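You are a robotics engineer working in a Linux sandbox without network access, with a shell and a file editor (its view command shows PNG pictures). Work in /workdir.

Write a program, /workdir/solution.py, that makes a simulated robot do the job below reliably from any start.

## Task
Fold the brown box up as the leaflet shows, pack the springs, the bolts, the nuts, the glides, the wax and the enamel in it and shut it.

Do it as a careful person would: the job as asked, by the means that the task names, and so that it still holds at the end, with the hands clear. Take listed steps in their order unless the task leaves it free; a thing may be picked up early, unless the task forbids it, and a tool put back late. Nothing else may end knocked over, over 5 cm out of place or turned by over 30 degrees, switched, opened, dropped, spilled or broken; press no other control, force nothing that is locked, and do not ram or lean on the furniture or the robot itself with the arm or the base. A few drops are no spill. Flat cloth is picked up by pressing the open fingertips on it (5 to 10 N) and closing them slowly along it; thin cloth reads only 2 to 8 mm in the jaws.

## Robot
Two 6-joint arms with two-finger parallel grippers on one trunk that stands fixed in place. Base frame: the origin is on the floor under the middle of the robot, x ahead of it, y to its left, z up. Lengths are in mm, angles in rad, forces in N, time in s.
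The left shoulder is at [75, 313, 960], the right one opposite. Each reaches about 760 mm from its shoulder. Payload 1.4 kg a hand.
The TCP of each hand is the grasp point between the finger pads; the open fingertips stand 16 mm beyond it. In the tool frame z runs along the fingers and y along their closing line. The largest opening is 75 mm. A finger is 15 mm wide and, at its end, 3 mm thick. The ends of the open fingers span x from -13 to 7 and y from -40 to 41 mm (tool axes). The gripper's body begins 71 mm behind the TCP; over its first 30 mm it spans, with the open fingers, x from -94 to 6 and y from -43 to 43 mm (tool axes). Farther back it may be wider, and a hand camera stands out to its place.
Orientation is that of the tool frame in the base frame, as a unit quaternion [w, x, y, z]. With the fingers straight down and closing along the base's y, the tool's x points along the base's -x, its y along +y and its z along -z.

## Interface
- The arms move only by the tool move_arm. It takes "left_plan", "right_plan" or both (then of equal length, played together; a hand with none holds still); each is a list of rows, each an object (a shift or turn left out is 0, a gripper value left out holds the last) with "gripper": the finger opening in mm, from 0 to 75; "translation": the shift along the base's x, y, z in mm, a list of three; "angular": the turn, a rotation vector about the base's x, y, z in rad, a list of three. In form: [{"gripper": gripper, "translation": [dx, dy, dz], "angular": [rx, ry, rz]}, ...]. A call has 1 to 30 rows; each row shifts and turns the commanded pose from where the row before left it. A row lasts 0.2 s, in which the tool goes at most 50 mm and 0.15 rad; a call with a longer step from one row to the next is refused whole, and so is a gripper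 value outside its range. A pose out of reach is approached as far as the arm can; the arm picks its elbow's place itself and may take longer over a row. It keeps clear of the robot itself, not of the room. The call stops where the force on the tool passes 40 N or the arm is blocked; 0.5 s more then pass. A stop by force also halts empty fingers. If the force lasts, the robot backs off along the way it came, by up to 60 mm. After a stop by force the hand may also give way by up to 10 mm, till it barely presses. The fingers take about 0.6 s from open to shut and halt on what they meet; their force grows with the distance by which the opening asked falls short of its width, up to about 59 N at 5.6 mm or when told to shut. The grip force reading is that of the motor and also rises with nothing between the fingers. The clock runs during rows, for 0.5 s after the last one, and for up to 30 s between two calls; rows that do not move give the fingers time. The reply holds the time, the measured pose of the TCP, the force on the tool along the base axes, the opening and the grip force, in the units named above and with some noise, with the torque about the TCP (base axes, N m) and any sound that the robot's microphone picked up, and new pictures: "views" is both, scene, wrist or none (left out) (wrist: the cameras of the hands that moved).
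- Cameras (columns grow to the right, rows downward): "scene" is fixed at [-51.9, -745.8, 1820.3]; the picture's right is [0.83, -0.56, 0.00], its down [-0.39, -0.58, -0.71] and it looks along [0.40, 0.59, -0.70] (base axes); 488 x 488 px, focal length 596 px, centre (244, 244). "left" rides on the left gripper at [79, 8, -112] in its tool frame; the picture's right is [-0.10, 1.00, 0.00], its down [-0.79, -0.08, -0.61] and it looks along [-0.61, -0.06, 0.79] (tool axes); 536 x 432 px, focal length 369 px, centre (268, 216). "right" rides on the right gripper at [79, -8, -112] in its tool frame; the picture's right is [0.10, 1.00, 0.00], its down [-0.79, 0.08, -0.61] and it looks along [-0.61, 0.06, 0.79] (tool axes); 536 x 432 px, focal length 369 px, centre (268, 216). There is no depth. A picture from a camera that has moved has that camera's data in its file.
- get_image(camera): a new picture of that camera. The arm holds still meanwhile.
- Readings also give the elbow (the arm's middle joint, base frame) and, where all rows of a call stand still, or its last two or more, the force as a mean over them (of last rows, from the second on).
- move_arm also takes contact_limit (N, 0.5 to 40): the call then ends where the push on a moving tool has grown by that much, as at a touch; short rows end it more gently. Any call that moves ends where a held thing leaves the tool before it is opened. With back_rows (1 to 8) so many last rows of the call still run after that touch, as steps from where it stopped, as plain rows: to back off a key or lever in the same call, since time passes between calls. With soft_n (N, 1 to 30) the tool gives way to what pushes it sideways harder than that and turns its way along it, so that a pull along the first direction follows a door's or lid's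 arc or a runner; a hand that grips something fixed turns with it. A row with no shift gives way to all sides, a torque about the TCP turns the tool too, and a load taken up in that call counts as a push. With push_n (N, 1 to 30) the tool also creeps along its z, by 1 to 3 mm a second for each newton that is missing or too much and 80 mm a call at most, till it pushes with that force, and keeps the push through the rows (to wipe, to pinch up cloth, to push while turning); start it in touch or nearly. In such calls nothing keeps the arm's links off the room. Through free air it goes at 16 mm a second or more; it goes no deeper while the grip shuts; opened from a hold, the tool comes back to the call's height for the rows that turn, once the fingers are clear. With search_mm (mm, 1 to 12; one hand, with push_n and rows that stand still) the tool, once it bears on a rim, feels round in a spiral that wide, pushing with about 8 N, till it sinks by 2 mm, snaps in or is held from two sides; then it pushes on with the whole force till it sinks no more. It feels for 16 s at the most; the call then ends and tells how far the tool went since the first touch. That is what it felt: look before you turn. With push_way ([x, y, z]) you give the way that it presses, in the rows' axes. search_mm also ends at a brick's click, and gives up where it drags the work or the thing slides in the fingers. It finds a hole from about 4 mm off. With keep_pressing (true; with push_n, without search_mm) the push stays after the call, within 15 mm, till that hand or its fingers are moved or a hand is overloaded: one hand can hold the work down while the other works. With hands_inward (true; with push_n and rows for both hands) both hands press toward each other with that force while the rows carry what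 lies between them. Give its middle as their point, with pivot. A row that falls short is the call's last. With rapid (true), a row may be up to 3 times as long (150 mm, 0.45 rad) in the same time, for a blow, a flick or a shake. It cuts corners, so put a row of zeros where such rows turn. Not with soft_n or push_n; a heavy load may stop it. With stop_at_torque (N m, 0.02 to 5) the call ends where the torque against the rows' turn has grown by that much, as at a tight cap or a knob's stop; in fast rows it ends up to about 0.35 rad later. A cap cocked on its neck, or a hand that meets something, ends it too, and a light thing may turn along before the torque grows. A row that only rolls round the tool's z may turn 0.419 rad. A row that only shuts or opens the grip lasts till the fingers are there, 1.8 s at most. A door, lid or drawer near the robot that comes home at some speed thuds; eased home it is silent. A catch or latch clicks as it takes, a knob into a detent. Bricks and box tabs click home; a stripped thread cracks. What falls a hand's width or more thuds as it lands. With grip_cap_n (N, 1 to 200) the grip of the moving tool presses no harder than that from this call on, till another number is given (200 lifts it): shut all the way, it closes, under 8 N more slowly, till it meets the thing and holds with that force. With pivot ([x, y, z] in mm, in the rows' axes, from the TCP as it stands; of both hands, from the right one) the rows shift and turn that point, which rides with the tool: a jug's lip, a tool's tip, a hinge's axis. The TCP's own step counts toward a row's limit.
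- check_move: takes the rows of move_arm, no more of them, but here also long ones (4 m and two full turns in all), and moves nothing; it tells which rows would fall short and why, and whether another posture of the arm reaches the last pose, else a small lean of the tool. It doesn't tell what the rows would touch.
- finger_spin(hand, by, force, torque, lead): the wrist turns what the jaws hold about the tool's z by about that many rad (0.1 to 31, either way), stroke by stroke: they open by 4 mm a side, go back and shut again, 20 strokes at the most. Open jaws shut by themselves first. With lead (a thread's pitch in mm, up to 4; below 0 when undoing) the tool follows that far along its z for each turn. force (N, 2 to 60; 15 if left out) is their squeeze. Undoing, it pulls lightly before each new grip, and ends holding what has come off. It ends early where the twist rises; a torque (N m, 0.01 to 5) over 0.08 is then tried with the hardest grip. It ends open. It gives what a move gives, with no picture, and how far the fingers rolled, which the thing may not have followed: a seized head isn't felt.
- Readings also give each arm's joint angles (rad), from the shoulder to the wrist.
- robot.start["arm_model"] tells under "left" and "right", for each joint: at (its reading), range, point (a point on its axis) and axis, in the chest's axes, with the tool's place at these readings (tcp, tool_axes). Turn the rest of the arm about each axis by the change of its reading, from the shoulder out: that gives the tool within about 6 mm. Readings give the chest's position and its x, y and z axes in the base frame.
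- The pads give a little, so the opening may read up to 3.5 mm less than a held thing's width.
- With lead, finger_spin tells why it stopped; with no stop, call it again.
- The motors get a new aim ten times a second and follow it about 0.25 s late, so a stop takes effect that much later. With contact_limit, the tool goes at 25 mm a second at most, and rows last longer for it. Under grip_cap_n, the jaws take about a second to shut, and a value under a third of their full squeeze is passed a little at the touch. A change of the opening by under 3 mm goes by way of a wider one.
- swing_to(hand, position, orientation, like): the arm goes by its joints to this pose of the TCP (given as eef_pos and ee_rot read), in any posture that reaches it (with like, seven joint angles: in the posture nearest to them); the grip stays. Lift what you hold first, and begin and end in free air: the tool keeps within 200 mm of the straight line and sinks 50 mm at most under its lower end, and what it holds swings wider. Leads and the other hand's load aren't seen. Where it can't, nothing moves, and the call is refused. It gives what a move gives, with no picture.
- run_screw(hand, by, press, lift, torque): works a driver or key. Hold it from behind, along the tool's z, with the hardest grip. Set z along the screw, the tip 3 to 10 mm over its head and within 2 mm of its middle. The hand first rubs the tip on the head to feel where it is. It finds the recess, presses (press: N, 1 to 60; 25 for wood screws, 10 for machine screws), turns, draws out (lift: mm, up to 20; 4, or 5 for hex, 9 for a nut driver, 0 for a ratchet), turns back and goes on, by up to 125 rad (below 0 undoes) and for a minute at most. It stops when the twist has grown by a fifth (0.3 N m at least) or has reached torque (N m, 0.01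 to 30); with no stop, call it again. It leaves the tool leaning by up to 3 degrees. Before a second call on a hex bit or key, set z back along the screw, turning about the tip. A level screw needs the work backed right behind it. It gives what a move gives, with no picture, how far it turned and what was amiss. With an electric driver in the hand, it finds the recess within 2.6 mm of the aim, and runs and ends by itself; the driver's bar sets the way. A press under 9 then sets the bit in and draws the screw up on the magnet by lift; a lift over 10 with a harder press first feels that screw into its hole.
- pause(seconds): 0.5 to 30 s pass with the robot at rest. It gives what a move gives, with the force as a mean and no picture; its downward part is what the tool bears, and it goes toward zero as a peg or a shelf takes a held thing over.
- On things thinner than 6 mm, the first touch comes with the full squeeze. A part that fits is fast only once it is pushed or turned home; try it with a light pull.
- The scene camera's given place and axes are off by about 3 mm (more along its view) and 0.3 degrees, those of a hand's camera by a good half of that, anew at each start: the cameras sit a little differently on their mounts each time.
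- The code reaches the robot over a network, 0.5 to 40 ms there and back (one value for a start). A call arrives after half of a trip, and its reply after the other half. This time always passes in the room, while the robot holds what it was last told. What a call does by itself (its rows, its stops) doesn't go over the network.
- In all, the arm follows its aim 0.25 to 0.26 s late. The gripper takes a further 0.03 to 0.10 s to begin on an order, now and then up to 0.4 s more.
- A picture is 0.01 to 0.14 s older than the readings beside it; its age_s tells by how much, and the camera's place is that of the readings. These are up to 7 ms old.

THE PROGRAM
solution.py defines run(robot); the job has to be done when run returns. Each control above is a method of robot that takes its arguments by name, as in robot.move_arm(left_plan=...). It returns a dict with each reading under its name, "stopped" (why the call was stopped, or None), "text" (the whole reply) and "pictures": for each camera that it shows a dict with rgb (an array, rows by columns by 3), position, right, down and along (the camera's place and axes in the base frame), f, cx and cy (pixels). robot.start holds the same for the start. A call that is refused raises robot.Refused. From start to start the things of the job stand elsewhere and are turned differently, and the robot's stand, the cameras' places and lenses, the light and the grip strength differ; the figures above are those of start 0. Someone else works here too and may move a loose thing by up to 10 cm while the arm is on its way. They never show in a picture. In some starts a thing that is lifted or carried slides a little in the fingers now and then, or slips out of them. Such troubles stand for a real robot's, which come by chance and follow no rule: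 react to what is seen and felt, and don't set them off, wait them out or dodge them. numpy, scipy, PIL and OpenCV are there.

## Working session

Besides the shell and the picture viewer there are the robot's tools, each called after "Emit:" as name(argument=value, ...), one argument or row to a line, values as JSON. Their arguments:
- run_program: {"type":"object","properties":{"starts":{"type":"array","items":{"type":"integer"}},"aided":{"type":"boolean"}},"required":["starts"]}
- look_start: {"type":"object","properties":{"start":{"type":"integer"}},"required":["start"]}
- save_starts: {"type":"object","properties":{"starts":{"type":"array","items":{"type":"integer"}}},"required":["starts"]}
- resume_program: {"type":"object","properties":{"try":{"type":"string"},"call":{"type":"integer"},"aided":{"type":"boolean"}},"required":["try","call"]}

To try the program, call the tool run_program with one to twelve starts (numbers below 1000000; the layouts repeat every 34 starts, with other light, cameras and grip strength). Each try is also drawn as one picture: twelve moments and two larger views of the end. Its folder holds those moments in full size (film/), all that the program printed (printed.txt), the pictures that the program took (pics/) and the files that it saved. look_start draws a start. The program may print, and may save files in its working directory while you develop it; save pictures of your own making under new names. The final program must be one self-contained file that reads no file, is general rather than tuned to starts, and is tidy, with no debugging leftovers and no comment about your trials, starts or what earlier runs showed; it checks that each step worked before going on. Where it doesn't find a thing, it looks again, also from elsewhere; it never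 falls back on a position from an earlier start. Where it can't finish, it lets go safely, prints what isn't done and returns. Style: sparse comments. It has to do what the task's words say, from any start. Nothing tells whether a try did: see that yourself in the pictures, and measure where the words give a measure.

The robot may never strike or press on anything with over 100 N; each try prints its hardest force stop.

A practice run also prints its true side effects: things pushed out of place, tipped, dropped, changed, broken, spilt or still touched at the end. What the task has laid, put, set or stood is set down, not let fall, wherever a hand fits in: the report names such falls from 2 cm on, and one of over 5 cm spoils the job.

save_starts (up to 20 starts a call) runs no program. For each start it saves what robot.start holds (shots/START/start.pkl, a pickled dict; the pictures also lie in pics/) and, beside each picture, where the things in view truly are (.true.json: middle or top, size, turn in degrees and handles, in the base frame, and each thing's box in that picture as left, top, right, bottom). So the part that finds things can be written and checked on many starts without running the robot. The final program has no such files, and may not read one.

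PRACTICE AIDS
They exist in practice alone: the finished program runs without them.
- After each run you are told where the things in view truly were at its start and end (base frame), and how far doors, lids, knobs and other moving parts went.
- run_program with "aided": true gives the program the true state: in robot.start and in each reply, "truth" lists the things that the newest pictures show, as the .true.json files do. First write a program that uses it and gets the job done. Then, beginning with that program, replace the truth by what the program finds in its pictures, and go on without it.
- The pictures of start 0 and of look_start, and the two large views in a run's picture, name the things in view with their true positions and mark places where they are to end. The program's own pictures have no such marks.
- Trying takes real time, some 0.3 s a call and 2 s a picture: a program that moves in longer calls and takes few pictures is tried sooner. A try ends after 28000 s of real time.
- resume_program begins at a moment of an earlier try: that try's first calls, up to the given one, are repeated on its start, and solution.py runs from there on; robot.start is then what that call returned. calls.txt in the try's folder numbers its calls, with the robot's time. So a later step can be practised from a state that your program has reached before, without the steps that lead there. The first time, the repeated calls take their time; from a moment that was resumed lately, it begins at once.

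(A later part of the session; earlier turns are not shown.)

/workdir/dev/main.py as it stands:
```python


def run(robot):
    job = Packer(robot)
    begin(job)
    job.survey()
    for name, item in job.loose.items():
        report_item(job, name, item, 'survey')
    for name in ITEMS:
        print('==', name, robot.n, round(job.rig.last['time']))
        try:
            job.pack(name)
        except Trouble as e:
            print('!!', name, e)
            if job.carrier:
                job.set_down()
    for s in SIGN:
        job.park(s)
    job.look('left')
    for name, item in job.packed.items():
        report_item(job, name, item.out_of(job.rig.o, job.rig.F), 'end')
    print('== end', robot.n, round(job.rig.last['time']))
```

```bash
cd /workdir/dev; cat kin.py rig3.py box.py plan.py
```

```text
import re
from copy import copy

import numpy as np
import cv2
from scipy.ndimage import gaussian_filter1d as smooth
from scipy.optimize import least_squares
from scipy.spatial.distance import cdist
from scipy.spatial.transform import Rotation as Rot

DOWN = np.diag([-1.0, 1.0, -1.0])
LIMITS = np.array([[-2.58, 3.02], [-1.535, 2.059], [0.035, 3.054], [-1.535, 1.535], [0.035, 3.106], [-2.059, 2.059]])
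UPPER, FORE, FORE_BEND, WRIST = 264.0, 252.3, 0.2403, 74.0
TCP_OFF = np.array([44.0, 0.0, 166.4])
SIGN = {'left': 1.0, 'right': -1.0}


def vec(*a):
    return np.array(a, float)


def turn(v):
    return cv2.Rodrigues(np.asarray(v, float))[0]


def log(R):
    return Rot.from_matrix(R).as_rotvec()


def rx(a): return turn([a, 0, 0])
def ry(a): return turn([0, a, 0])
def rz(a): return turn([0, 0, a])


def quat(q):
    return Rot.from_quat([q[1], q[2], q[3], q[0]]).as_matrix()


def chain(side, q):
    """Joint points, joint axes, TCP and tool axes for six joint angles."""
    s = SIGN[side]
    A = rz(-s * q[0])
    up, out, n = A[:, 2], A[:, 0], A[:, 1]
    p1 = vec(60, 300 * s, 960)
    p2 = p1 + 20 * out
    p3 = p2 + UPPER * (np.sin(q[1]) * out + np.cos(q[1]) * up)
    a = q[1] + q[2] - FORE_BEND
    p4 = p3 + FORE * (np.sin(a) * out + np.cos(a) * up)
    B = A @ ry(q[1] + q[2] + q[3])
    p5 = p4 + WRIST * B[:, 2]
    C = B @ rx(-s * (q[4] - np.pi / 2))
    R = C @ rz(-s * q[5])
    axes = np.array([-s * up, n, n, n, -s * B[:, 0], -s * C[:, 2]])
    return np.array([p1, p2, p3, p4, p5, p5]), axes, p5 + R @ TCP_OFF, R


def fk(side, q):
    return chain(side, q)[2:]


def ik(side, p, R):
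    """Joint angles for a tool pose and the margin (rad) to the nearest limit; below 0 it is out of reach."""
    s = SIGN[side]
    w = p - R @ TCP_OFF - vec(60, 300 * s, 960)
    az = np.arctan2(w[1], w[0])
    A = rz(az)
    z = A.T @ R[:, 2]
    pitch = np.arctan2(z[0], z[2]) % (2 * np.pi)
    yaw = -np.arcsin(np.clip(z[1], -1, 1))
    M = (A @ ry(pitch) @ rx(yaw)).T @ R
    r = np.hypot(w[0], w[1]) - 20 - WRIST * np.sin(pitch)
    h = w[2] - WRIST * np.cos(pitch)
    d = np.hypot(r, h)
    bend = np.arccos(np.clip((d * d - UPPER ** 2 - FORE ** 2) / (2 * UPPER * FORE), -1, 1))
    q2 = np.arctan2(r, h) - np.arctan2(FORE * np.sin(bend), UPPER + FORE * np.cos(bend))
    q3 = bend + FORE_BEND
    q = vec(-s * az, q2, q3, pitch - q2 - q3, np.pi / 2 - s * yaw, -s * np.arctan2(M[1, 0], M[0, 0]))
    margin = min((q - LIMITS[:, 0]).min(), (LIMITS[:, 1] - q).min(), (UPPER + FORE - 6 - d) / 150)
    return q, margin


FLEX = vec(0, 0.03, 0.11, 0.33, 0.53, 0)
PLAY = vec(0, 0.11, 0.15, 0.14, 0.12, 0)
MASSES = vec(1.2, 1.0, 0.45, 0.4, 0.7) * 9.81e-3
STIFF = vec(200, 330, 300, 12, 12, 9)
STICK = np.radians([.13, .25, .2, .5, .42, .55])
TIP = vec(0, 0, 16)
UP = vec(0, 0, 1)
OTHER = {'left': 'right', 'right': 'left'}


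class Trouble(Exception):
    pass


def true_pose(side, q, x, load=0):
    """Where the tool truly is, given joint readings, the arm's calibration x and outside torques."""
    pts, axes, p, R = chain(side, q)
    cs = np.array([(pts[1] + pts[2]) / 2, (pts[2] + pts[3]) / 2, (pts[3] + pts[4]) / 2, pts[4] + R[:, 2] * 20, pts[4] + R @ vec(5, 0, 70)])
    t = np.zeros(6)
    for j in range(1, 6):
        d = MASSES[j - 1:] @ (cs[j - 1:] - pts[j])
        t[j] = d[0] * axes[j][1] - d[1] * axes[j][0]
    t = t - load
    p, R = fk(side, q + np.radians(x[:6] + FLEX * t + PLAY * np.tanh(t / .05)))
    B = turn(np.radians(x[9:12]))
    o = vec(60, 300 * SIGN[side], 920)
    return B @ (p - o) + o + x[6:9], B @ R


def unit(v):
    return np.asarray(v, float) / np.linalg.norm(v)


def aim(z, x):
    z = unit(z)
    x = unit(vec(*x) - z * (z @ x))
    return np.array([x, np.cross(z, x), z]).T


def swivel(axis, deg):
    return turn(np.asarray(axis) * np.radians(deg))


def level(deg):
    return vec(np.cos(np.radians(deg)), np.sin(np.radians(deg)), 0)


class Way:
    """A hand's goal: the tool point `at` lies at p, with axes R, and pushes with `force`."""

    def __init__(self, p, R, grip=None, force=(0, 0, 0), at=TIP):
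        self.p, self.R, self.grip, self.force, self.at = vec(*p), R, grip, vec(*force), vec(*at)

    def but(self, **kw):
        return Way(**{**self.__dict__, **kw})

    def by(self, d):
        return self.but(p=self.p + d)

    def slack(self):
        return self.but(force=(0, 0, 0))

    def tcp(self):
        return self.p - self.R @ self.at


class Rig:
    """Both arms, moved in a working frame with origin o and axes F."""

    def __init__(self, robot):
        self.robot = robot
        self.last = robot.start
        self.cal = {s: np.zeros(18) for s in SIGN}
        self.o, self.F = vec(0, 0, 0), np.eye(3)
        self.cmd = {s: self.read(s) for s in SIGN}
        self.aim = {s: self.q(s) for s in SIGN}
        self.drag = {s: np.zeros(6) for s in SIGN}
        self.goal = {}
        self.sounds, self.slipped = [], False

    def read(self, s):
        return vec(*self.last[s + '_eef_pos']), quat(self.last[s + '_ee_rot'])

    def q(self, s):
        return np.delete(self.last[s + '_joint angles'], 2)

    def balls(self, s):
        return arm_balls(s, self.q(s), self.last[s + '_grip_width'])

    def strain(self, s):
        return STIFF * (ik(s, *self.cmd[s])[0] - ik(s, *self.read(s))[0] - self.drag[s])

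    def here(self, s, at=TIP, loaded=False):
        q = self.q(s)
        p, R = true_pose(s, q, self.cal[s], self.strain(s) if loaded else 0)
        p = p + self.read(s)[0] - fk(s, q)[0]
        return Way(self.F.T @ (p + R @ at - self.o), self.F.T @ R, at=at)

    def push(self, s, at=TIP):
        """The force that the tool exerts, from how far the joints trail their aims."""
        pts, axes, p, R = chain(s, self.q(s))
        doubt = STIFF * np.maximum(STICK, .004)
        J = np.cross(axes, p + R @ at - pts) / 1000
        return self.F.T @ np.linalg.lstsq(J / doubt[:, None], self.strain(s) / doubt, rcond=None)[0]

    def joints(self, s, w, rounds=3):
        """Joint readings at which the hand is truly at w, the torques for its push, and the margin of reach."""
        R = self.F @ w.R
        p = self.F @ w.tcp() + self.o
        pr, Rr = p, R
        for _ in range(rounds):
            q = ik(s, pr, Rr)[0]
            pts, axes, p0, R0 = chain(s, q)
            tau = (np.cross(p0 + R0 @ w.at - pts, self.F @ w.force) * axes).sum(1) / 1000
            pt, Rt = true_pose(s, q, self.cal[s], tau)
            pr, Rr = p - (pt - p0), R0 @ Rt.T @ R
        q, m = ik(s, pr, Rr)
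        return q, tau, m

    def command(self, s, w):
        q, tau, m = self.joints(s, w)
        if m < 0:
            print('  REACH', s, w.p, np.degrees(q), round(m, 2))
        if w is not self.goal.get(s):
            self.drag[s] = np.clip(self.drag[s] + 4 * (q - self.aim[s]), -STICK, STICK)
        self.aim[s], self.goal[s] = q, w
        return fk(s, q + tau / STIFF + self.drag[s])

    def guard(self, stations):
        """Refuses a move on which the arms would come too near each other."""
        now = {s: self.q(s) for s in SIGN}
        least = min(10, ball_gap(*[arm_balls(s, now[s]) for s in SIGN]) - 3)
        for station in stations:
            then = {**now, **{s: self.joints(s, w, 1)[0] for s, w in station.items()}}
            for k in (.33, .67, 1):
                if ball_gap(*[arm_balls(s, now[s] + k * (then[s] - now[s])) for s in SIGN]) < least:
                    raise Trouble('the arms would meet')
            now = then

    def go(self, goals, step=35, rot=.12, rest=0, views='none', **kw):
        """Moves the hands through their lists of ways; False if the move ended early."""
        goals, self.slipped = {s: g if isinstance(g, list) else [g] for s, g in goals.items()}, False
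        plans, passed = {s: [] for s in goals}, {s: [self.cmd[s]] for s in goals}
        count = max(len(g) for g in goals.values())
        self.guard([{s: g[min(k, len(g) - 1)] for s, g in goals.items()} for k in range(count)])
        for k in range(count):
            legs = {}
            for s, g in goals.items():
                w = g[min(k, len(g) - 1)]
                p, R = self.command(s, w)
                legs[s] = p - self.cmd[s][0], log(R @ self.cmd[s][1].T), w.grip
                self.cmd[s] = p, R
            n = int(max(1, *[np.ceil(max(np.linalg.norm(d) / step, np.linalg.norm(a) / rot)) for d, a, _ in legs.values()]))
            for s, (d, a, grip) in legs.items():
                row = {'translation': (d / n).tolist(), 'angular': (a / n).tolist()}
                plans[s] += [row if grip is None else {**row, 'gripper': float(grip)}] * n
                p, R = passed[s][-1]
                passed[s] += [(p + d * (j + 1) / n, turn(a * (j + 1) / n) @ R) for j in range(n)]
        n = len(plans[s]) + rest
        for i in range(0, n, 30):
            rows = {s + '_plan': (p + [{}] * rest)[i:i + 30] for s, p in plans.items()}
            self.note(self.robot.move_arm(**rows, views=views if i + 30 >= n else 'none', **kw))
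            short = [k for k in self.last if 'out of reach' in k]
            if self.last['stopped'] or short:
                print('  STOP', (self.last['stopped'] or '')[:70], [(k, self.last[k]) for k in short])
                self.slipped = 'held thing' in (self.last['stopped'] or '')
                done = i + int(re.search(r'row (\d+)', self.last['stopped'])[1]) if self.slipped else 0
                for s in SIGN:
                    self.pin(s, passed[s][min(done, len(passed[s]) - 1)] if self.slipped and s in goals else self.read(s))
                return False
        return True

    def note(self, reply):
        self.last = reply
        self.sounds += re.findall('[a-z]+', str(reply.get('heard', '')))

    def pin(self, s, pose):
        """A stop leaves the commanded pose unknown; a swing to a stated pose close by settles it."""
        for p, R in (pose, self.read(s), (self.read(s)[0] + 3 * UP, self.read(s)[1])):
            try:
                self.note(self.robot.swing_to(hand=s, position=p.tolist(), orientation=np.roll(Rot.from_matrix(R).as_quat(), 1).tolist(), like=self.last[s + '_joint angles']))
            except self.robot.Refused as e:
                print('  refused', s, e)
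                continue
            if not self.last['stopped']:
                self.cmd[s] = p, R
                return
        self.cmd[s] = self.read(s)

    def reach(self, s, ways, tol=1., **kw):
        """Goes to a pose in free air and works off what joint friction leaves."""
        ok = self.go({s: ways}, rest=3, **kw)
        w = self.goal[s]
        for _ in range(3):
            if not ok or abs(w.p - self.here(s, w.at).p).max() < tol:
                break
            e = self.aim[s] - ik(s, *self.read(s))[0]
            fresh = np.where(e * self.drag[s] > 0, self.drag[s] + e, np.sign(e) * STICK * .8)
            self.drag[s] = np.where(abs(e) > vec(1, 1, 1.5, 2.5, 2.5, 5) * 1e-3, fresh, self.drag[s])
            ok = self.go({s: w}, rest=2)
        return ok

    def snap(self, hands, views):
        self.note(self.robot.move_arm(**{s + '_plan': [{}] for s in hands}, views=views))

    def wait(self, seconds):
        self.note(self.robot.pause(seconds=seconds))

    def show(self, label, s):
        g = self.goal[s]
        h = self.here(s, g.at, True)
        print(f'{self.robot.n} {label} {s[0]} at', h.p, 'err', h.p - g.p, np.degrees(log(h.R @ g.R.T)), 'push', self.push(s, g.at))


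def both_halves(half):
    return half + [(-x, y) for x, y in half[::-1]]


def blank():
    """name: parent, hinge point, outward direction and outline, as the blank lies flat."""
    parts = {'base': (None, (0, 0), (0, 1), both_halves([(101.6, -96.6), (101.6, 96.3)])),
             'front': ('base', (0, 96.3), (0, 1), both_halves([(101, 96.3), (101, 149.5)])),
             'top': ('front', (0, 149.5), (0, 1), both_halves([(98.5, 149.5), (98, 156.3)])),
             'inner': ('top', (0, 156.3), (0, 1), both_halves([(97.8, 156.3), (96.8, 206.3)])),
             'back': ('base', (0, -96.6), (0, -1), both_halves([(101, -149.7), (101, -96.6)])),
             'lid': ('back', (0, -149.7), (0, -1), both_halves([(97, -332.5), (97, -149.7)])),
             'flap': ('lid', (0, -332.5), (0, -1), both_halves([(81, -378), (92, -332.5)]))}
    for side, m in (('near', -1), ('far', 1)):
        def mirrored(points, n=1):
            return [(m * x, n * y) for x, y in points][::m * n]
        parts[side] = ('base', (m * 101.6, 0), (m, 0), mirrored([(101.6, -93.3), (154.7, -93.3), (154.7, 93.3), (101.6, 93.3)]))
        for end, n in (('front', 1), ('back', -1)):
            parts[f'{side} {end} ear'] = (side, (m * 128, n * 93.3), (0, n), mirrored([(104, 93.3), (152.8, 93.3), (152.8, 132), (142.3, 153.1), (104, 153.1)], n))
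        parts[side + ' wing'] = ('lid', (m * 97, -255), (m, 0), mirrored([(97, -325.8), (142.3, -310), (142.4, -204), (122.8, -176.5), (108, -163), (97, -156)]))
    return {k: (p, vec(*h, 1.5), vec(*u, 0), np.array(o, float)) for k, (p, h, u, o) in parts.items()}


PARTS = blank()


def frames(angles):
    """Each panel's rotation and shift from the flat blank, for crease angles in degrees."""
    out = {}
    for name, (parent, hinge, u, _) in PARTS.items():
        if parent is None:
            out[name] = np.eye(3), np.zeros(3)
        else:
            R, t = out[parent]
            Q = swivel(np.cross(u, UP), angles[name])
            out[name] = R @ Q, R @ (hinge - Q @ hinge) + t
    return out


def crease(angles, name):
    """A crease's middle, its flap's direction when unfolded, and the direction that the flap first moves in."""
    parent, hinge, u, _ = PARTS[name]
    R, t = frames(angles)[parent]
    return R @ hinge + t, R @ u, R @ UP


def span(name):
    _, hinge, u, outline = PARTS[name]
    return ((outline - hinge[:2]) @ u[:2]).max()


def grid(xs, ys, zs):
    return np.stack(np.meshgrid(xs, ys, zs), -1).reshape(-1, 3)


FINGER_RIBS = ((16, -6, 3), (6, -16, 5), (-6, -28, 7.5), (-18, -40, 10), (-30, -52, 14), (-45, -82, 20), (-60, -92, 25))
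FINGER = np.array([(x, y, z) for z, back, thick in FINGER_RIBS for x in np.linspace(back, 6, 2 + int(-back / 22)) for y in (0, thick)])
PALM = np.r_[grid(np.linspace(-94, 6, 6), np.linspace(-45, 45, 5), (-71, -101)),
             [(-44 + 36 * np.cos(a), 36 * np.sin(a), z) for a in np.arange(8) * np.pi / 4 for z in (-122, -144)],
             grid((25, 48), (0,), (-110,)), grid((67, 99), (-22, 0, 22), (-102, -134))]
HAND_BALLS = np.array([(-6, 0, 0, 18), (-22, 0, -38, 30), (-62, 0, -55, 32), (-44, 0, -125, 42), (35, 0, -110, 14), (60, 0, -114, 14), (83, 0, -118, 24)]
                      + [(x, y, -85, 33) for x in (-20, -68) for y in (-20, 20)])


def hand_cloud(grip):
    f = FINGER + (0, (grip or 0) / 2, 0)
    f[:, 1] = np.minimum(f[:, 1], 52)
    return np.r_[f, f * (1, -1, 1), PALM]


def arm_balls(side, q, grip=0):
    """Balls (x, y, z, radius) that cover an arm."""
    (_, shoulder, elbow, wrist, roll, _), axes, p, R = chain(side, q)
    across, motor = axes[1], axes[4] * SIGN[side]
    along = turn(across * FORE_BEND) @ unit(wrist - elbow)
    balls = [(*shoulder + (elbow - shoulder) * k, 34) for k in (.4, .55, .7, .85)]
    balls += [(*p + across * k, 36) for p in (elbow, (elbow + wrist - along * 170) / 2, wrist - along * 170) for k in (-20, 20)]
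    balls += [(*wrist - along * k, 34) for k in (35, 70, 105, 140)]
    balls += [(*wrist, 42), (*(wrist + roll) / 2 + motor * 30, 40)] + [(*roll + motor * k, 37) for k in (0, 35, 70)]
    hand = HAND_BALLS + (0, 0, 0, (grip or 0) / 3) * (HAND_BALLS[:, 2:3] > -60)
    return np.r_[balls, np.c_[hand[:, :3] @ R.T + p, hand[:, 3]]]


def ball_gap(a, b):
    return (cdist(a[:, :3], b[:, :3]) - a[:, 3:] - b[:, 3]).min()


def panel_gap(points, placed, skip=()):
    gap = 1e3
    for name, (R, t) in placed.items():
        if name not in skip:
            outline = PARTS[name][3]
            P = (points - t) @ R
            d = np.maximum(np.maximum((*outline.min(0), 0) - P, P - (*outline.max(0), 3)), 0)
            gap = min(gap, np.sqrt((d * d).sum(1).min()))
    return gap


def finger_skin():
    z, back, thick = np.array(FINGER_RIBS[::-1], float).T
    return np.array([(x, y, h) for h in np.arange(16, -50, -2.) for x in np.linspace(np.interp(h, z, back), 6, 5) for y in (0, np.interp(h, z, thick))])


SKIN = finger_skin()


def within(outline, P):
    edge = np.roll(outline, -1, 0) - outline
    side = edge[:, 0] * (P[:, 1, None] - outline[:, 1]) - edge[:, 1] * (P[:, 0, None] - outline[:, 0])
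    return (side >= 0).all(1) | (side <= 0).all(1)


def touching(placed, name, spot, R, force, face=1, grip=0):
    """The way in which a hand, a fingertip over a spot of the flat blank, bears on that panel's outer (1) or inner (-1) face."""
    Q, t = placed[name]
    skin, tip = np.r_[SKIN, SKIN * (1, -1, 1)], TIP
    if grip:
        finger = np.sign(R[2, 1])
        skin, tip = (SKIN + (0, grip / 2, 0)) * (1, finger, 1), TIP + (0, finger * grip / 2, 0)
    P = (skin - tip) @ R.T @ Q + (*spot, 0)
    k = np.argmax(np.where(within(PARTS[name][3], P), P[:, 2] * face, -1e3))
    return Way(Q @ (*P[k, :2], 1.5 - 1.5 * face) + t, R, grip, Q[:, 2] * face * force, skin[k])


class Planner:
    """Rates hand poses by the room (mm) that they leave to joint limits, the robot's stand, the leaflet, the box and loose items."""

    def __init__(self, rig, board, items):
        self.rig, self.board, self.items = rig, board, items

    def room(self, s, w, placed, skip=(), clear_of_tip=34):
        rig = self.rig
        q, tau, margin = rig.joints(s, w, 1)
        if margin < 0:
            return margin * 100 - 20, None
        aimed = q + tau / STIFF
        cloud = arm_balls(s, q, w.grip)
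        if w.force.any():
            cloud = np.r_[cloud, arm_balls(s, aimed, w.grip)]
            margin = min(margin, ik(s, *fk(s, aimed))[1])
        stand = (np.hypot(np.maximum(cloud[:, 0] - 162, 0), np.maximum(cloud[:, 2] - 893, 0)) - cloud[:, 3])[cloud[:, 2] > 815].min()
        own = hand_cloud(w.grip)
        hand = own @ w.R.T + w.tcp()
        loose = min([item.gaps(hand).min() for item in self.items if np.linalg.norm(item.c - w.p) < 220], default=99)
        hand = hand[own[:, 2] < 16 - clear_of_tip]
        world = hand @ rig.F.T + rig.o - self.board
        leaflet = (200 + .3 * world[:, 2] - world[:, 0])[abs(world[:, 1]) < 260].min(initial=99)
        room = min(margin * 100, stand - 6, leaflet - 5, loose - 4, hand[:, 2].min() - 3, panel_gap(hand, placed, skip) - 2)
        return room, cloud

    def rate(self, s, path, **kw):
        """Least room along a list of (way, panel frames), and the points that the arm sweeps."""
        least, clouds = 15, []
        for w, placed in path:
            room, cloud = self.room(s, w, placed, **kw)
            least = min(least, room)
            if cloud is None or least < -5:
                return min(least, -6), None
            clouds.append(cloud)
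        return least, np.concatenate(clouds)

    def best(self, options, **kw):
        """options: (cost, side, path, payload); gives the workable ones, best first, with room and swept points."""
        rated = []
        for cost, s, path, payload in sorted(options, key=lambda o: o[0]):
            if len(rated) >= 24 and 15 - cost < sorted(r[0] for r in rated)[-24]:
                break
            room, cloud = self.rate(s, path, **kw)
            if cloud is not None:
                rated.append((room - cost, room, cost, s, cloud, payload))
        return sorted(rated, key=lambda r: -r[0])

    def holds(self, s, spots, shapes, force):
        """Ways of pressing a closed hand on one of the spots, clear of the box in all its shapes."""
        out = []
        for spot in spots:
            away = self.rig.F.T @ (self.rig.F @ spot + self.rig.o - (60, 300 * SIGN[s], 0))
            bearing = np.degrees(np.arctan2(away[1], away[0]))
            for tilt, off in [(0, 0)] + [(t, o) for t in (15, 28, 38, 47) for o in (-70, -35, 0, 35, 70)]:
                for roll in (-90, -45, 0, 45, 90):
                    R = swivel(np.cross(level(bearing + off), UP), tilt) @ aim(-UP, level(bearing + 180 + roll))
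                    if R[2, 0] > .3:
                        continue
                    w = Way(spot, R, 0, (0, 0, -force), (-6 * np.clip(R[2, 0] * 8, -1, 1), 0, 16))
                    room, cloud = self.room(s, w, shapes[0], clear_of_tip=20)
                    if room > 0:
                        hand = hand_cloud(0)
                        hand = hand[hand[:, 2] < -4] @ R.T + w.tcp()
                        room = min(room, 15, *[panel_gap(hand, placed) - 2 for placed in shapes])
                        out.append((room, tilt / 15, w, cloud))
        return out

    def pair(self, options, spots, shapes, force, **kw):
        """The best worker out of the options, with a way for the other hand to hold the blank meanwhile.

        spots(payload) lists (cost, place) for the holding hand."""
        best, known = (-1e9,), {}
        for score, room, cost, s, cloud, payload in self.best(options, **kw)[:24]:
            if score < best[0]:
                break
            for price, spot in spots(payload):
                key = (s, *spot)
                if score - price < best[0]:
                    continue
                if key not in known:
                    known[key] = self.holds(OTHER[s], [vec(*spot)], shapes, force)
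                for space, lean, w, points in known[key]:
                    if min(room, space) - cost - price - lean > best[0]:
                        apart = (ball_gap(cloud, points) - 12) / 1.5
                        least = min(room, space, apart)
                        best = max(best, (least - cost - price - lean - 20 * (least < 0), least, s, payload, w), key=lambda b: b[0])
        if len(best) == 1 or best[1] < -3:
            raise Trouble('no room for the hands')
        return best[1:]
```

```bash
cd /workdir/dev; cat steps.py; cat old/main.py
```

```text
def lowest_corner(R):
    return -6 * np.clip(R[2, 0] * 8, -1, 1)


class Job:
    def __init__(self, robot):
        self.robot = robot
        self.rig = Rig(robot)
        self.angle = {name: 0. for name in PARTS}
        self.board = vec(0, 0, 0)

    @property
    def planner(self):
        return Planner(self.rig, self.board)

    def shape(self, **changes):
        return frames({**self.angle, **changes})

    def rest_way(self, s):
        p = self.rig.F.T @ (vec(300, 500 * SIGN[s], 930) - self.rig.o)
        return Way(p, self.rig.F.T @ DOWN)

    def aside(self, s, w):
        """The same pose, moved toward the arm's own side of the table."""
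        rig = self.rig
        p = rig.F @ w.p + rig.o - (60, 300 * SIGN[s], 0)
        shift = SIGN[s] * np.clip(-SIGN[s] * p[1] - 40, 0, 150)
        yaw = np.arctan2(p[1] + shift, p[0]) - np.arctan2(p[1], p[0])
        return w.but(p=w.p + rig.F[1] * shift, R=rz(yaw) @ w.R)

    def travel(self, s, w, height=100, **kw):
        """Up, out to the arm's own side, across, and in again to a pose above w."""
        rig = self.rig
        now = rig.here(s)
        start = now.by(UP * max(0, height - now.p[2]))
        end = w.slack().but(p=w.tcp() + w.R @ TIP, at=TIP)
        end = end.by(UP * max(0, height - end.p[2]))
        ways = [start]
        for _ in range(2):
            a, b = (self.aside(s, start), self.aside(s, end)) if _ else (start, end)
            q0, q1 = rig.joints(s, a)[0], rig.joints(s, b)[0]
            n = int(abs(q1 - q0).max() / .25) + 1
            ways = [start, a]
            for k in range(1, n):
                p, R = fk(s, q0 + (q1 - q0) * k / n)
                p = rig.F.T @ (p + R @ TIP - rig.o)
                ways.append(Way((*p[:2], a.p[2] + (b.p[2] - a.p[2]) * k / n), rig.F.T @ R, w.grip))
            ways += [b, end]
            other = arm_balls(OTHER[s], rig.q(OTHER[s]))
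            gaps = [ball_gap(arm_balls(s, rig.joints(s, v, 1)[0]), other) for v in ways]
            if min(gaps) > min(gaps[0], gaps[-1], 60) - 2:
                break
        return rig.go({s: [v for v, u in zip(ways, ways[1:] + [None]) if v is not u]}, **kw)

    def park(self, s):
        if np.linalg.norm(self.rig.here(s).p - self.rest_way(s).p) > 25:
            self.travel(s, self.rest_way(s))

    def hold(self, s, w):
        self.park(OTHER[s])
        self.travel(s, w, grip_cap_n=10)
        self.rig.reach(s, w.slack().by(UP * 8), tol=2, step=25)
        self.rig.go({s: [w.slack(), w]}, step=6, rot=.04, rest=2)

    def unhold(self, s, w):
        self.park(OTHER[s])
        self.rig.go({s: [w.slack(), w.slack().by(UP * 15)]}, step=8, rot=.05)

    def lean_on(self, s, ways, held, **kw):
        """Moves the working hand while the holding hand takes up half of its sideways push."""
        hands = {s: ways, OTHER[s]: [held.but(force=held.force - w.force * (.5, .5, 0)) for w in ways]}
        for _ in range(6):
            if self.rig.go(hands, **{'step': 6, 'rot': .05, **kw}):
                return
            if not self.rig.slipped:
                break
            hands = {side: path[-1:] for side, path in hands.items()}
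        raise Trouble('stopped')

    def trace(self, s, way, marks, held, cap=8, bear=8):
        """Follows a path against the card, adding the sideways push that it takes and riding up over what bears too hard."""
        rig, extra, lift = self.rig, vec(0, 0, 0), 0
        for a, b in zip(marks, marks[1:]):
            ways = [way(k).by(UP * lift) for k in np.linspace(a, b, 3)[1:]]
            self.lean_on(s, [w.but(force=w.force + extra) for w in ways], held, step=4, rest=1)
            w = ways[-1]
            if b % 2 == 0 or b > 12: rig.show(f'{b:.0f} extra {extra} lift {lift:.1f}', s)
            lag = (w.p - rig.here(s, w.at, True).p) * (1, 1, 0)
            if np.linalg.norm(lag) > 22:
                raise Trouble('the card does not give')
            total = w.force + extra + .15 * lag
            extra = total * min(1, cap / np.hypot(*total[:2]).clip(.1)) ** vec(1, 1, 0) - w.force
            lift = max(0, lift + (-rig.push(s, w.at)[2] - bear) / 3)
        return w.but(force=w.force + extra)

    def flap_options(self, name, make, marks, shape_at, places, tilts):
        """Closed-finger poses along a flap's crease: make(place, R, tilt) gives the way for each fold angle."""
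        u = crease(self.angle, name)[1]
        axis = np.cross(u, UP)
        shapes = {deg: shape_at(deg) for deg in marks}
        for s in SIGN:
            for place in places:
                for facing in (1, -1):
                    for lean in (0, -12, 12, -24, 24):
                        for tilt in tilts:
                            way = make(place, swivel(u, lean) @ aim(-UP, axis * facing), tilt)
                            yield abs(lean) / 6 + abs(tilt - tilts[0]) / 3 + abs(place) / 40, s, [(way(deg), shapes[deg]) for deg in marks] + [(way(marks[0], 0).by(UP * 100), shapes[marks[0]])], (place, way)

    def hold_spots(self, name, depths):
        H, u, _ = crease(self.angle, name)
        axis = np.cross(u, UP)

        def spots(payload):
            for depth in depths:
                for across in (0, -30, 30, -60, 60):
                    if abs(across - payload[0]) <= 45:
                        yield abs(across - payload[0]) / 8, tuple(np.round(H - u * depth + axis * across + UP * 1.5, 1))
        return spots

    def pressed_to(self, s, name):
        """The angle to which the closed hand, where it now is, holds a flap."""
        H, u, n = crease(self.angle, name)
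        w = self.rig.here(s, loaded=True)
        P = np.r_[SKIN, SKIN * (1, -1, 1)] @ w.R.T + w.tcp() - H
        r = np.hypot(P @ u, P @ n)
        return np.degrees(np.arctan2(P @ n, P @ u) + 1.5 / r)[r < span(name) + 1].max(initial=0)

    def raise_edge(self, name, depths, top=32, force=8, enough=9):
        """Lifts a flat flap by its cut edge. The finger leans ahead of the card, or the edge would slip off its tip."""
        H, u, _ = crease(self.angle, name)
        axis, L = np.cross(u, UP), span(name)
        ahead = -5
        if name == 'front':
            L, ahead = 109.5, 2

        def make(place, R0, tilt):
            def way(deg, f=force, down=0, bite=2.5):
                edge = H + axis * place + swivel(axis, deg) @ (L * u + 1.5 * UP)
                at = (lowest_corner(R0), -np.sign(R0[:, 1] @ u) * (2.5 + .21 * bite), 16 - bite)
                return Way(edge, swivel(axis, max(tilt, deg + ahead)) @ R0, 0, -u * f - UP * down, at)
            return way

        def shape_at(deg):
            return self.shape(**{name: deg})
        options = self.flap_options(name, make, (0, top), shape_at, (0, -25, 25) if name == 'front' else (0, -30, 30, -60, 60), (6, 12, 18, 24))
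        room, s, (place, way), held = self.planner.pair(options, self.hold_spots(name, depths), [shape_at(0)], 20, skip=[name, 'top', 'inner'])
        print('raise', name, s, f'room {room:.1f} place', place, 'z', way(0).R[:, 2] * 57, 'x', way(0).R[:, 0], 'hold', held.p, held.R[:, 2] * 57, held.R[:, 0])
        rig = self.rig
        self.hold(OTHER[s], held)
        self.travel(s, way(0).by(u * 7), grip_cap_n=10)
        self.look(s)
        for _ in range(4):
            Q, t = self.shape()['inner' if name == 'front' else name]
            bite = min(9, (Q @ (H + L * u + 1.5 * UP) + t)[2] - .5)
            start = np.degrees(np.arcsin((bite - 2.5) / L))
            rig.reach(s, way(start, 0, 0, bite).by(u * 7 + UP * 6), step=20); rig.show('pre', s)
            self.lean_on(s, [way(start, 0, down, bite).by(u * 6) for down in (0, 3)], held, step=3, rest=2)
            self.lean_on(s, [way(start, force + 1, 3, bite)], held, rest=3); rig.show('push', s)
            for a, deg in zip(np.linspace(start, top, 4), np.linspace(start, top, 4)[1:]):
                self.lean_on(s, [way(k, force, 0, bite) for k in ((a + deg) / 2, deg)], held, step=3, rot=.03, rest=2); rig.show(f'{deg:.0f}', s)
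                if (rig.here(s, rig.goal[s].at, True).p - way(deg).p) @ u < -12:
                    self.lean_on(s, [way(deg, 0).by(UP * 15), way(deg, 0).by(UP * 15 + u * 14)], held)
                    break
            else:
                rig.wait(8)
                back = [way(deg * k, f * force, 0, bite) for k, f in ((.8, .6), (.6, .3), (.45, 0))]
                self.lean_on(s, back + [back[-1].by(u * 12), back[-1].by(u * 14 + UP * 25)], held, step=5, rot=.04)
            self.look(s)
            if self.angle[name] > enough:
                break
        self.unhold(OTHER[s], held)

    def fold_over(self, name, depths, final=153):
        """Pushes a raised flap up and over, far enough for it to spring back to upright."""
        H, u, _ = crease(self.angle, name)
        axis, L, start = np.cross(u, UP), span(name), self.angle[name]
        bite = min(15, L * np.sin(np.radians(start)) - 1.5)

        def make(place, R0, tilt):
            x, face = lowest_corner(R0), -np.sign(R0[:, 1] @ u)
            flat = 102 + tilt

            def way(deg, f=1):
                Q, R = swivel(axis, deg), swivel(axis, tilt) @ R0
                force = f * np.interp(deg, (70, 100, 150), (5, 3.5, 3)) * (Q @ UP if deg > 90 else -u)
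                if deg > flat:
                    return Way(H + axis * place + Q @ ((L - np.interp(deg - flat, (5, 30), (bite, 15))) * u - 1.5 * UP), R, 0, force, (x, face * 3, 16))
                return Way(H + axis * place + Q @ (L * u - 1.5 * UP), R, 0, force, (x, face * (3 + .21 * bite), 16 - bite))
            return way

        def shape_at(deg):
            return self.shape(**{name: deg})
        options = self.flap_options(name, make, (start, 90, final), shape_at, (0, -30, 30, -60, 60), (0, 8, 16, 24))
        room, s, (place, way), held = self.planner.pair(options, self.hold_spots(name, depths), [shape_at(90), shape_at(final)], 18, skip=[name])
        print('over', name, s, f'room {room:.1f} place', place, 'z', way(0).R[:, 2] * 57, 'x', way(0).R[:, 0], 'hold', held.p, held.R[:, 2] * 57, held.R[:, 0])
        rig = self.rig
        self.hold(OTHER[s], held)
        self.travel(s, way(start).by(u * 9), grip_cap_n=10)
        self.look(s)
        rig.reach(s, way(start, 0).by(u * 9 + UP), step=20, tol=1.5); rig.show('pre', s)
        self.lean_on(s, [way(start, 0), way(start)], held, rest=1)
        now, extra, dwell = start, vec(0, 0, 0), [8, 4, 2, 1]
        for _ in range(28):
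            deg = min(final, now + 13)
            ways = [way(k) for k in ((now + deg) / 2, deg)]
            self.lean_on(s, [w.but(force=w.force + extra) for w in ways], held, step=4, rest=1)
            if self.pressed_to(s, name) > final - 3:
                rig.wait(dwell.pop())
            w, now = ways[-1], max(start, self.pressed_to(s, name))
            rig.show(f'{deg:.0f} now {now:.0f} extra {extra}', s)
            if not dwell:
                break
            total = w.force + extra + (w.p - rig.here(s, w.at, True).p) * (.15, .15, 1.5 * (now > 115))
            extra = np.r_[total[:2] * min(1, 10 / np.hypot(*total[:2])), np.clip(total[2], -15, 3)] - w.force
        rig.show(f'dwelt {self.pressed_to(s, name):.1f}', s)
        self.look(s)
        self.lean_on(s, [way(deg, (deg - 90) / 90) for deg in np.linspace(final - 8, 90, 5)] + [way(90, 0).by(u * 14), way(90, 0).by(u * 14 + UP * 40)], held, step=10)
        self.look(s)
        self.unhold(OTHER[s], held)

    def fold_ear(self, name, final=142):
        side, hinge, u, _ = PARTS[name]
        m, n, start = np.sign(hinge[0]), u[1], self.angle[name]
        shapes = {}

        def shape_at(deg):
            if deg not in shapes:
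                shapes[deg] = self.shape(**{name: deg})
            return shapes[deg]

        def options():
            for s in SIGN:
                for yaw in range(0, 360, 30):
                    for tilt, toward in [(0, 0)] + [(t, b) for t in (15, 30) for b in (45, 90, 135, 180)]:
                        lead = level(toward) * (-m, -n, 0)
                        R = swivel(np.cross(lead, UP), tilt) @ aim(-UP, level(yaw))

                        def way(deg, f=1, R=R):
                            spot = m * np.interp(deg, (90, final), (130, 113)), hinge[1] + n * 49
                            return touching(shape_at(deg), name, spot, R, f * (deg - start) / 100)
                        path = [(way(deg), shape_at(deg)) for deg in (final, 90, start)]
                        high = (2 * path[0][0].p[2] + path[1][0].p[2]) / 3 - 18
                        yield high / 4 + tilt / 20, s, path, way
        spots = [(0, (x, -n * y, 3)) for x in (0, -m * 40) for y in (0, 40)]
        room, s, way, held = self.planner.pair(options(), lambda _: spots, [shape_at(90), shape_at(final)], 18, skip=[name], clear_of_tip=0)
        print('ear', name, s, f'room {room:.1f} z', way(0).R[:, 2] * 57, 'x', way(0).R[:, 0], 'contact', way(90).p[2], way(final).p[2], 'hold', held.p, held.R[:, 2] * 57, held.R[:, 0])
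        rig = self.rig
        self.hold(OTHER[s], held)
        out = -shape_at(start)[name][0][:, 2]
        self.travel(s, way(start).by(out * 9), grip_cap_n=10)
        self.look(s)
        rig.reach(s, way(start).by(out * 9), step=20, tol=2); rig.show('pre', s)
        self.lean_on(s, [way(deg) for deg in np.linspace(start, final, 13)[1:]], held, rest=2); rig.show('over', s)
        rig.wait(12)
        self.look(s)
        self.lean_on(s, [way(deg, max(0, deg - 90) / 60) for deg in np.linspace(final - 10, 70, 8)] + [way(70, 0).by(UP * 50)], held, step=10)
        self.look(s)
        self.unhold(OTHER[s], held)

    def roll_front(self):
        """Pushes the raised inner wall up and over the ears; the outer finger takes the front wall along, and the jaws shut on both."""
        rig = self.rig
        Y = vec(0, 1, 0)
        front, bend = self.angle['front'], self.angle['top'] + self.angle['inner']
        Q, t = self.shape()['inner']
        depth = min(16, (Q @ (0, 206.3, 0) + t)[2] - 4)
        # front wall, both top creases, tilt, opening, push along y and z
        marks = np.array([(front, bend, 10, 0, -2, 0), (front + 12, bend + 12, 18, 0, -3, 0), (55, 16, 28, 0, -2, 1), (90, 14, 30, 0, -2, 0), (91, 30, 30, 32, -3, -1), (91, 50, 32, 60, -3, -2),
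                          (91, 72, 32, 56, -2, -3), (90, 92, 28, 48, -2, -4), (90, 114, 12, 44, -1, -4), (90, 134, 0, 36, -1, -3), (90, 148, -11, 32, -1, -1)], float)
        marks[:, :2] = np.maximum(marks[:, :2], marks[0, :2])

        def shape_at(k):
            a, b = [np.interp(k, range(len(marks)), marks[:, i]) for i in (0, 1)]
            top = min(max(b / 2, b - 12), 90)
            return self.shape(front=a, top=top, inner=b - top)

        def make(place, R0):
            face = -np.sign(R0[1, 1])

            def way(k):
                _, _, tilt, grip, fy, fz = [np.interp(k, range(len(marks)), c) for c in marks.T]
                R, (Q, t) = rx(-np.radians(tilt)) @ R0, shape_at(k)['inner']
                grip = 4 * round(grip / 4)
                if np.degrees(np.arctan2(Q[2, 1], Q[1, 1])) % 360 < 102 - tilt:
                    return Way(Q @ (place, 206.3, 0) + t, R, grip, (0, fy, fz), (lowest_corner(R0), face * (grip / 2 + 3 + .21 * depth), 16 - depth))
                return Way(Q @ (place, 206.3 - depth, -1.5) + t, R, grip, (0, fy, fz), (lowest_corner(R0), face * (grip / 2 + 1.5), 14.5))
            return way
        half = self.shape(front=90, top=90)

        def options():
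            for s in SIGN:
                for place in (0, -25, 25):
                    for facing in (1, -1):
                        for lean in (0, -12, 12, -24, 24):
                            way = make(place, swivel(Y, lean) @ aim(-UP, (facing, 0, 0)))
                            yield abs(lean) / 6 + abs(place) / 10, s, [(way(k), shape_at(k)) for k in (0, 3, 6, 10)], way
        spots = [(0, (x, y, 3)) for x in (0, -30, 30) for y in (-45, -20)]
        room, s, way, held = self.planner.pair(options(), lambda _: spots, [half], 20, skip=['inner', 'top', 'front'])
        print('front', s, f'room {room:.1f} z', way(0).R[:, 2] * 57, 'x', way(0).R[:, 0], way(0).p, 'hold', held.p, held.R[:, 2] * 57, held.R[:, 0])
        self.hold(OTHER[s], held)
        self.travel(s, way(0).by(Y * 9), grip_cap_n=30)
        self.look(s)
        rig.reach(s, way(0).slack().by(Y * 9), step=20, tol=1.5); rig.show('pre', s)
        end = self.trace(s, way, np.r_[0:6:.5, 6:10.1:.25], held)
        upright = rx(np.radians(-11)) @ end.R

        def astride(lean, grip):
            return Way((end.p[0], 97.8, 55), rx(np.radians(lean)) @ upright, 0, at=(0, np.sign(upright[1, 1]) * grip / 2, -16))
        rig.sounds.clear()
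        for _ in range(3):
            self.lean_on(s, [astride(13, 28).but(grip=30)], held, rest=2)
            self.lean_on(s, [astride(13, 24)], held, rest=6, grip_cap_n=25); rig.show('shut', s); self.look(s)
            self.lean_on(s, [astride(1 + 12 * k, 9 + 15 * k) for k in np.linspace(1, 0, 9)[1:]], held, rest=2); rig.show(f'rolled {rig.last[s + "_grip_width"]}', s); self.look(s)
            self.lean_on(s, [astride(1, 9)], held, rest=8, grip_cap_n=4); self.look(s)
            self.lean_on(s, [astride(1, 9).by(-UP * 8)], held, step=2, rest=2); rig.show('down', s); self.look(s)
            if rig.sounds.count('click') >= 2:
                break
        free = astride(0, 9).but(grip=30)
        self.lean_on(s, [free], held, rest=3)
        self.lean_on(s, [free.by(UP * 45)], held, step=15)
        top = Way((end.p[0], 92.9, 56.5), upright, 0)
        rig.reach(s, top.by(UP * 6))
        self.lean_on(s, [top, top.but(force=(0, 0, -15))], held, step=2, rest=5); rig.show('press', s); self.look(s)
        self.lean_on(s, [top, top.by(UP * 20)], held)
        self.look(s)
        self.unhold(OTHER[s], held)

    def seat_side(self, side):
        """Presses on the top edge of an ear till it stands on the floor, which brings its side wall upright."""
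        rig, m = self.rig, np.sign(PARTS[side][1][0])
        now, upright = self.shape(), self.shape(**{side: 91})

        def options():
            for s in SIGN:
                for end, n in (('front', 1), ('back', -1)):
                    name = f'{side} {end} ear'
                    for facing in (1, -1):
                        for tilt in (0, -15, 15):
                            R = ry(np.radians(tilt)) @ aim(-UP, (0, facing, 0))
                            ways = [Way(Q @ (m * 152.8, n * 122, 1.5) + t, R, 0) for Q, t in (now[name], upright[name])]
                            yield abs(tilt) / 5 + abs(self.angle[name] - 90) / 3, s, [(ways[1], upright)], ways
        _, room, _, s, _, (above, down) = self.planner.best(options())[0]
        print('seat', side, s, room, above.p, down.p)
        self.park(OTHER[s])
        self.travel(s, above, grip_cap_n=10)
        rig.reach(s, above.by(UP * 6), tol=1.5, step=20)
        rig.go({s: [above, down.but(force=(0, 0, -5))]}, step=3, rest=6); rig.show('seated', s)
        self.look(s)
        rig.go({s: [down, down.by(UP * 25)]}, step=5)
        self.look(s)

    def on_front_wall(self):
        """The left hand's press on the top of the front wall, leaning out of the lid's way."""
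        def options():
            for place in (0, -35, 35):
                for facing in (1, -1):
                    for lean in (0, -12, 12, -24, 24):
                        R0 = ry(np.radians(lean)) @ aim(-UP, (facing, 0, 0))
                        w = Way((place, 92.5, 56.6), rx(np.radians(-25)) @ R0, 0, (0, -4, -20), (lowest_corner(R0), np.sign(R0[1, 1]) * 3, 16))
                        tuck = Way((place, 80, 62), rx(np.radians(-10)) @ R0, 0)
                        yield abs(lean) / 6 + abs(place) / 20, 'left', [(w, {}), (tuck, {})], (w, R0)
        _, room, _, _, cloud, (w, R0) = self.planner.best(options())[0]
        print('front hold', room, w.p, w.R[:, 2] * 57, w.R[:, 0])
        return w, R0, cloud

    def best_beside(self, options, cloud, **kw):
        rated = [(min(room, (ball_gap(cloud, points) - 12) / 1.5) - cost, payload) for _, room, cost, _, points, payload in self.planner.best(options, **kw)]
        print('beside', max(r[0] for r in rated))
        return max(rated, key=lambda r: r[0])[1]

    def lift_lid(self, top=60):
        """Lifts the lid by a wing, far enough for it to stay off the board."""
        rig, s = self.rig, 'right'
        held, _, cloud = self.on_front_wall()

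        def options():
            for facing in (1, -1):
                for lean in (0, -8, 8):
                    for tilt in (0, 10, 20):
                        def way(deg, grip=0, R0=ry(np.radians(lean + self.angle['near wing'] - 90)) @ aim(-UP, (0, facing, 0)), tilt=tilt):
                            Q, t = self.shape(back=deg, lid=0)['near wing']
                            return Way(Q @ (-128, -262, 1.5) + t, rx(-np.radians(tilt * deg / top)) @ R0, grip, at=(0, 0, 8))
                        yield abs(lean) / 3, s, [(way(deg), self.shape(back=deg, lid=0)) for deg in (0, top / 2, top)], way
        way = self.best_beside(options(), cloud, skip=['near wing'], clear_of_tip=20)
        start = self.angle['back']
        self.hold('left', held)
        self.travel(s, way(start, 30), grip_cap_n=8)
        self.look(s)
        w = way(start, 30)
        rig.reach(s, w.by(-w.R[:, 2] * 35), step=20, tol=2)
        rig.reach(s, w, step=10, tol=2); rig.show('pre', s)
        rig.go({s: way(start)}, rest=7); print('grip', rig.last[s + '_grip_width'])
        for a in (0, 1):
            rig.go({s: [way(deg) for deg in np.linspace(top / 2 * a, top / 2 * (a + 1), 7)[1:]]}, step=12, rot=.06, rest=2); rig.show('lift', s)
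            self.look(s)
        rig.wait(8)
        rig.go({s: [way(deg) for deg in np.linspace(top, top * .55, 5)[1:]]}, step=15, rot=.08, rest=1)
        w = way(top * .55, 40)
        rig.go({s: w}, rest=3)
        rig.go({s: w.by(UP * 100)}, step=20)
        self.look(s)

    def shut_lid(self):
        """Pushes the lid up and over with one finger, the other backing the box, while the left hand tucks the flap in."""
        rig, s = self.rig, 'right'
        held, R0, cloud = self.on_front_wall()
        start = 8

        def shape_at(deg):
            return self.shape(back=min(deg, 90), lid=max(deg - 90, 0))

        def options():
            for place in (0, -20, 20):
                for facing in (1, -1):
                    for lean in (0, -12, 12, -24, 24):
                        def way(deg, f=1, x=held.p[0] + place, R0=ry(np.radians(lean)) @ aim(-UP, (facing, 0, 0))):
                            reach = np.interp(deg, (45, 110), (165, 60))
                            R = rx(np.radians(np.interp(deg, (15, 50, 158, 180), (48, 37, 37, 22)))) @ R0
                            grip = 8 * round(np.interp(deg, (50, 110), (0, 9)))
                            return touching(shape_at(deg), 'lid', (x, -149.7 - reach), R, f * 200 / (reach + 53 * (deg < 90)), grip=grip)
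                        yield abs(lean) / 6 + abs(place) / 10, s, [(way(deg), {}) for deg in (start, 60, 90, 120, 160, 180)], way
        way = self.best_beside(options(), cloud)
        if np.linalg.norm(rig.here('left', held.at).p - held.p) > 8:
            self.hold('left', held)
        first = way(start, 0)
        self.park(s)
        self.travel(s, first.by((0, -70, 0)), height=80, grip_cap_n=60)
        rig.go({s: [first.by((0, -70, 0)), first]}, step=20, rest=2); rig.show('pre', s)
        for a, b in ((start, 50), (50, 110), (110, 140), (140, 156)):
            rig.go({s: [way(deg) for deg in np.linspace(a, b, 10)[1:]]}, step=15, rest=2); rig.show(f'{b}', s)
            self.look(s)
        self.lid_way, self.lid_hold = way, (held, R0)

    def tuck(self):
        rig, s = self.rig, 'right'
        way, (held, R0) = self.lid_way, self.lid_hold

        def finger(deg, f, out=0):
            hinge = crease({**self.angle, 'back': 90, 'lid': deg - 90}, 'flap')[0]
            return Way((held.p[0], hinge[1] + 1.5 + out, hinge[2] - 26), rx(np.radians(-10)) @ R0, 0, (0, -f, 0), (lowest_corner(R0), -np.sign(R0[1, 1]) * 3, 16))

        def both(deg, f, out=0):
            w = way(deg)
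            return {'left': finger(deg, f, out), s: w.but(force=w.force + (0, f, 0))}
        rig.go({'left': [held.slack(), held.slack().by((0, 25, 8)), finger(161, 0, 38)]}, step=8, rest=1)
        rig.go(both(161, 0, 38), step=3, rest=3); rig.show('161', s); self.look('left')
        rig.go(both(161, 1, 18), step=5, rest=1)
        rig.go(both(161, 7), step=4, rest=4); rig.show('in', s); rig.show('in', 'left'); self.look('left')
        for deg in (165, 168.5):
            rig.go(both(deg, 7), step=2, rest=3); rig.show('in', s); rig.show('in', 'left'); self.look('left')
        rig.go(both(169, 0, 25), step=6, rest=2); self.look('left')
        w = way(180, 2.5)
        rig.go({s: [way(175, 2), w]}, step=2, rest=3); rig.show('shut', s); self.look('left')
        press = Way((held.p[0], 70, 56.1), R0, 0, (0, 0, -3))
        rig.go({'left': [finger(169, 0, 25).by(UP * 25), press.slack().by(UP * 25), press]}, step=5, rest=3); rig.show('press', 'left'); self.look('left')
        rig.wait(20)
        rig.go({s: [w.slack(), w.slack().by((0, -15, 15)), w.slack().by((0, -60, 80))]}, step=8); self.look('left')
        rig.go({'left': [press.slack().by(UP * 20), press.slack().by(UP * 150)]}, step=8); self.look('left')
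        rig.wait(10); self.look('left')


def redo(job):
    for s in SIGN: job.rig.pin(s, job.rig.read(s))
    job.park('right'); job.park('left'); job.look('right')
    if job.angle['near wing'] < 5:
        job.raise_edge('near wing', (100, 80))
        job.fold_over('near wing', (125, 100), 156)


def run(robot):
    job = dev_job(robot)
    across = (150, 125, 100)
    play(job, dict(
        far_up=lambda: job.raise_edge('far', across),
        near_up=lambda: job.raise_edge('near', across),
        far_over=lambda: job.fold_over('far', across),
        near_over=lambda: job.fold_over('near', across),
        ear1=lambda: job.fold_ear('far front ear'),
        ear2=lambda: job.fold_ear('near back ear'),
        ear3=lambda: job.fold_ear('near front ear'),
        ear4=lambda: job.fold_ear('far back ear'),
        seat1=lambda: job.seat_side('far'),
        seat2=lambda: job.seat_side('near'),
        inner_up=lambda: job.raise_edge('front', (140, 115), top=36, force=6, enough=7),
        front=job.roll_front,
        wing1_up=lambda: job.raise_edge('far wing', (125, 100)),
        wing2_up=lambda: job.raise_edge('near wing', (100, 80)),
        flap_up=lambda: job.raise_edge('flap', (100, 125)),
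        wing1_over=lambda: job.fold_over('far wing', (125, 100), 156),
        wing2_over=lambda: job.fold_over('near wing', (125, 100), 156),
        flap_over=lambda: job.fold_over('flap', (125, 100), 130),
        redo=lambda: redo(job),
        lift=job.lift_lid,
        shut=lambda: (job.shut_lid(), job.tuck(), job.__dict__.pop('lid_way'), job.__dict__.pop('lid_hold')),
    ))
```

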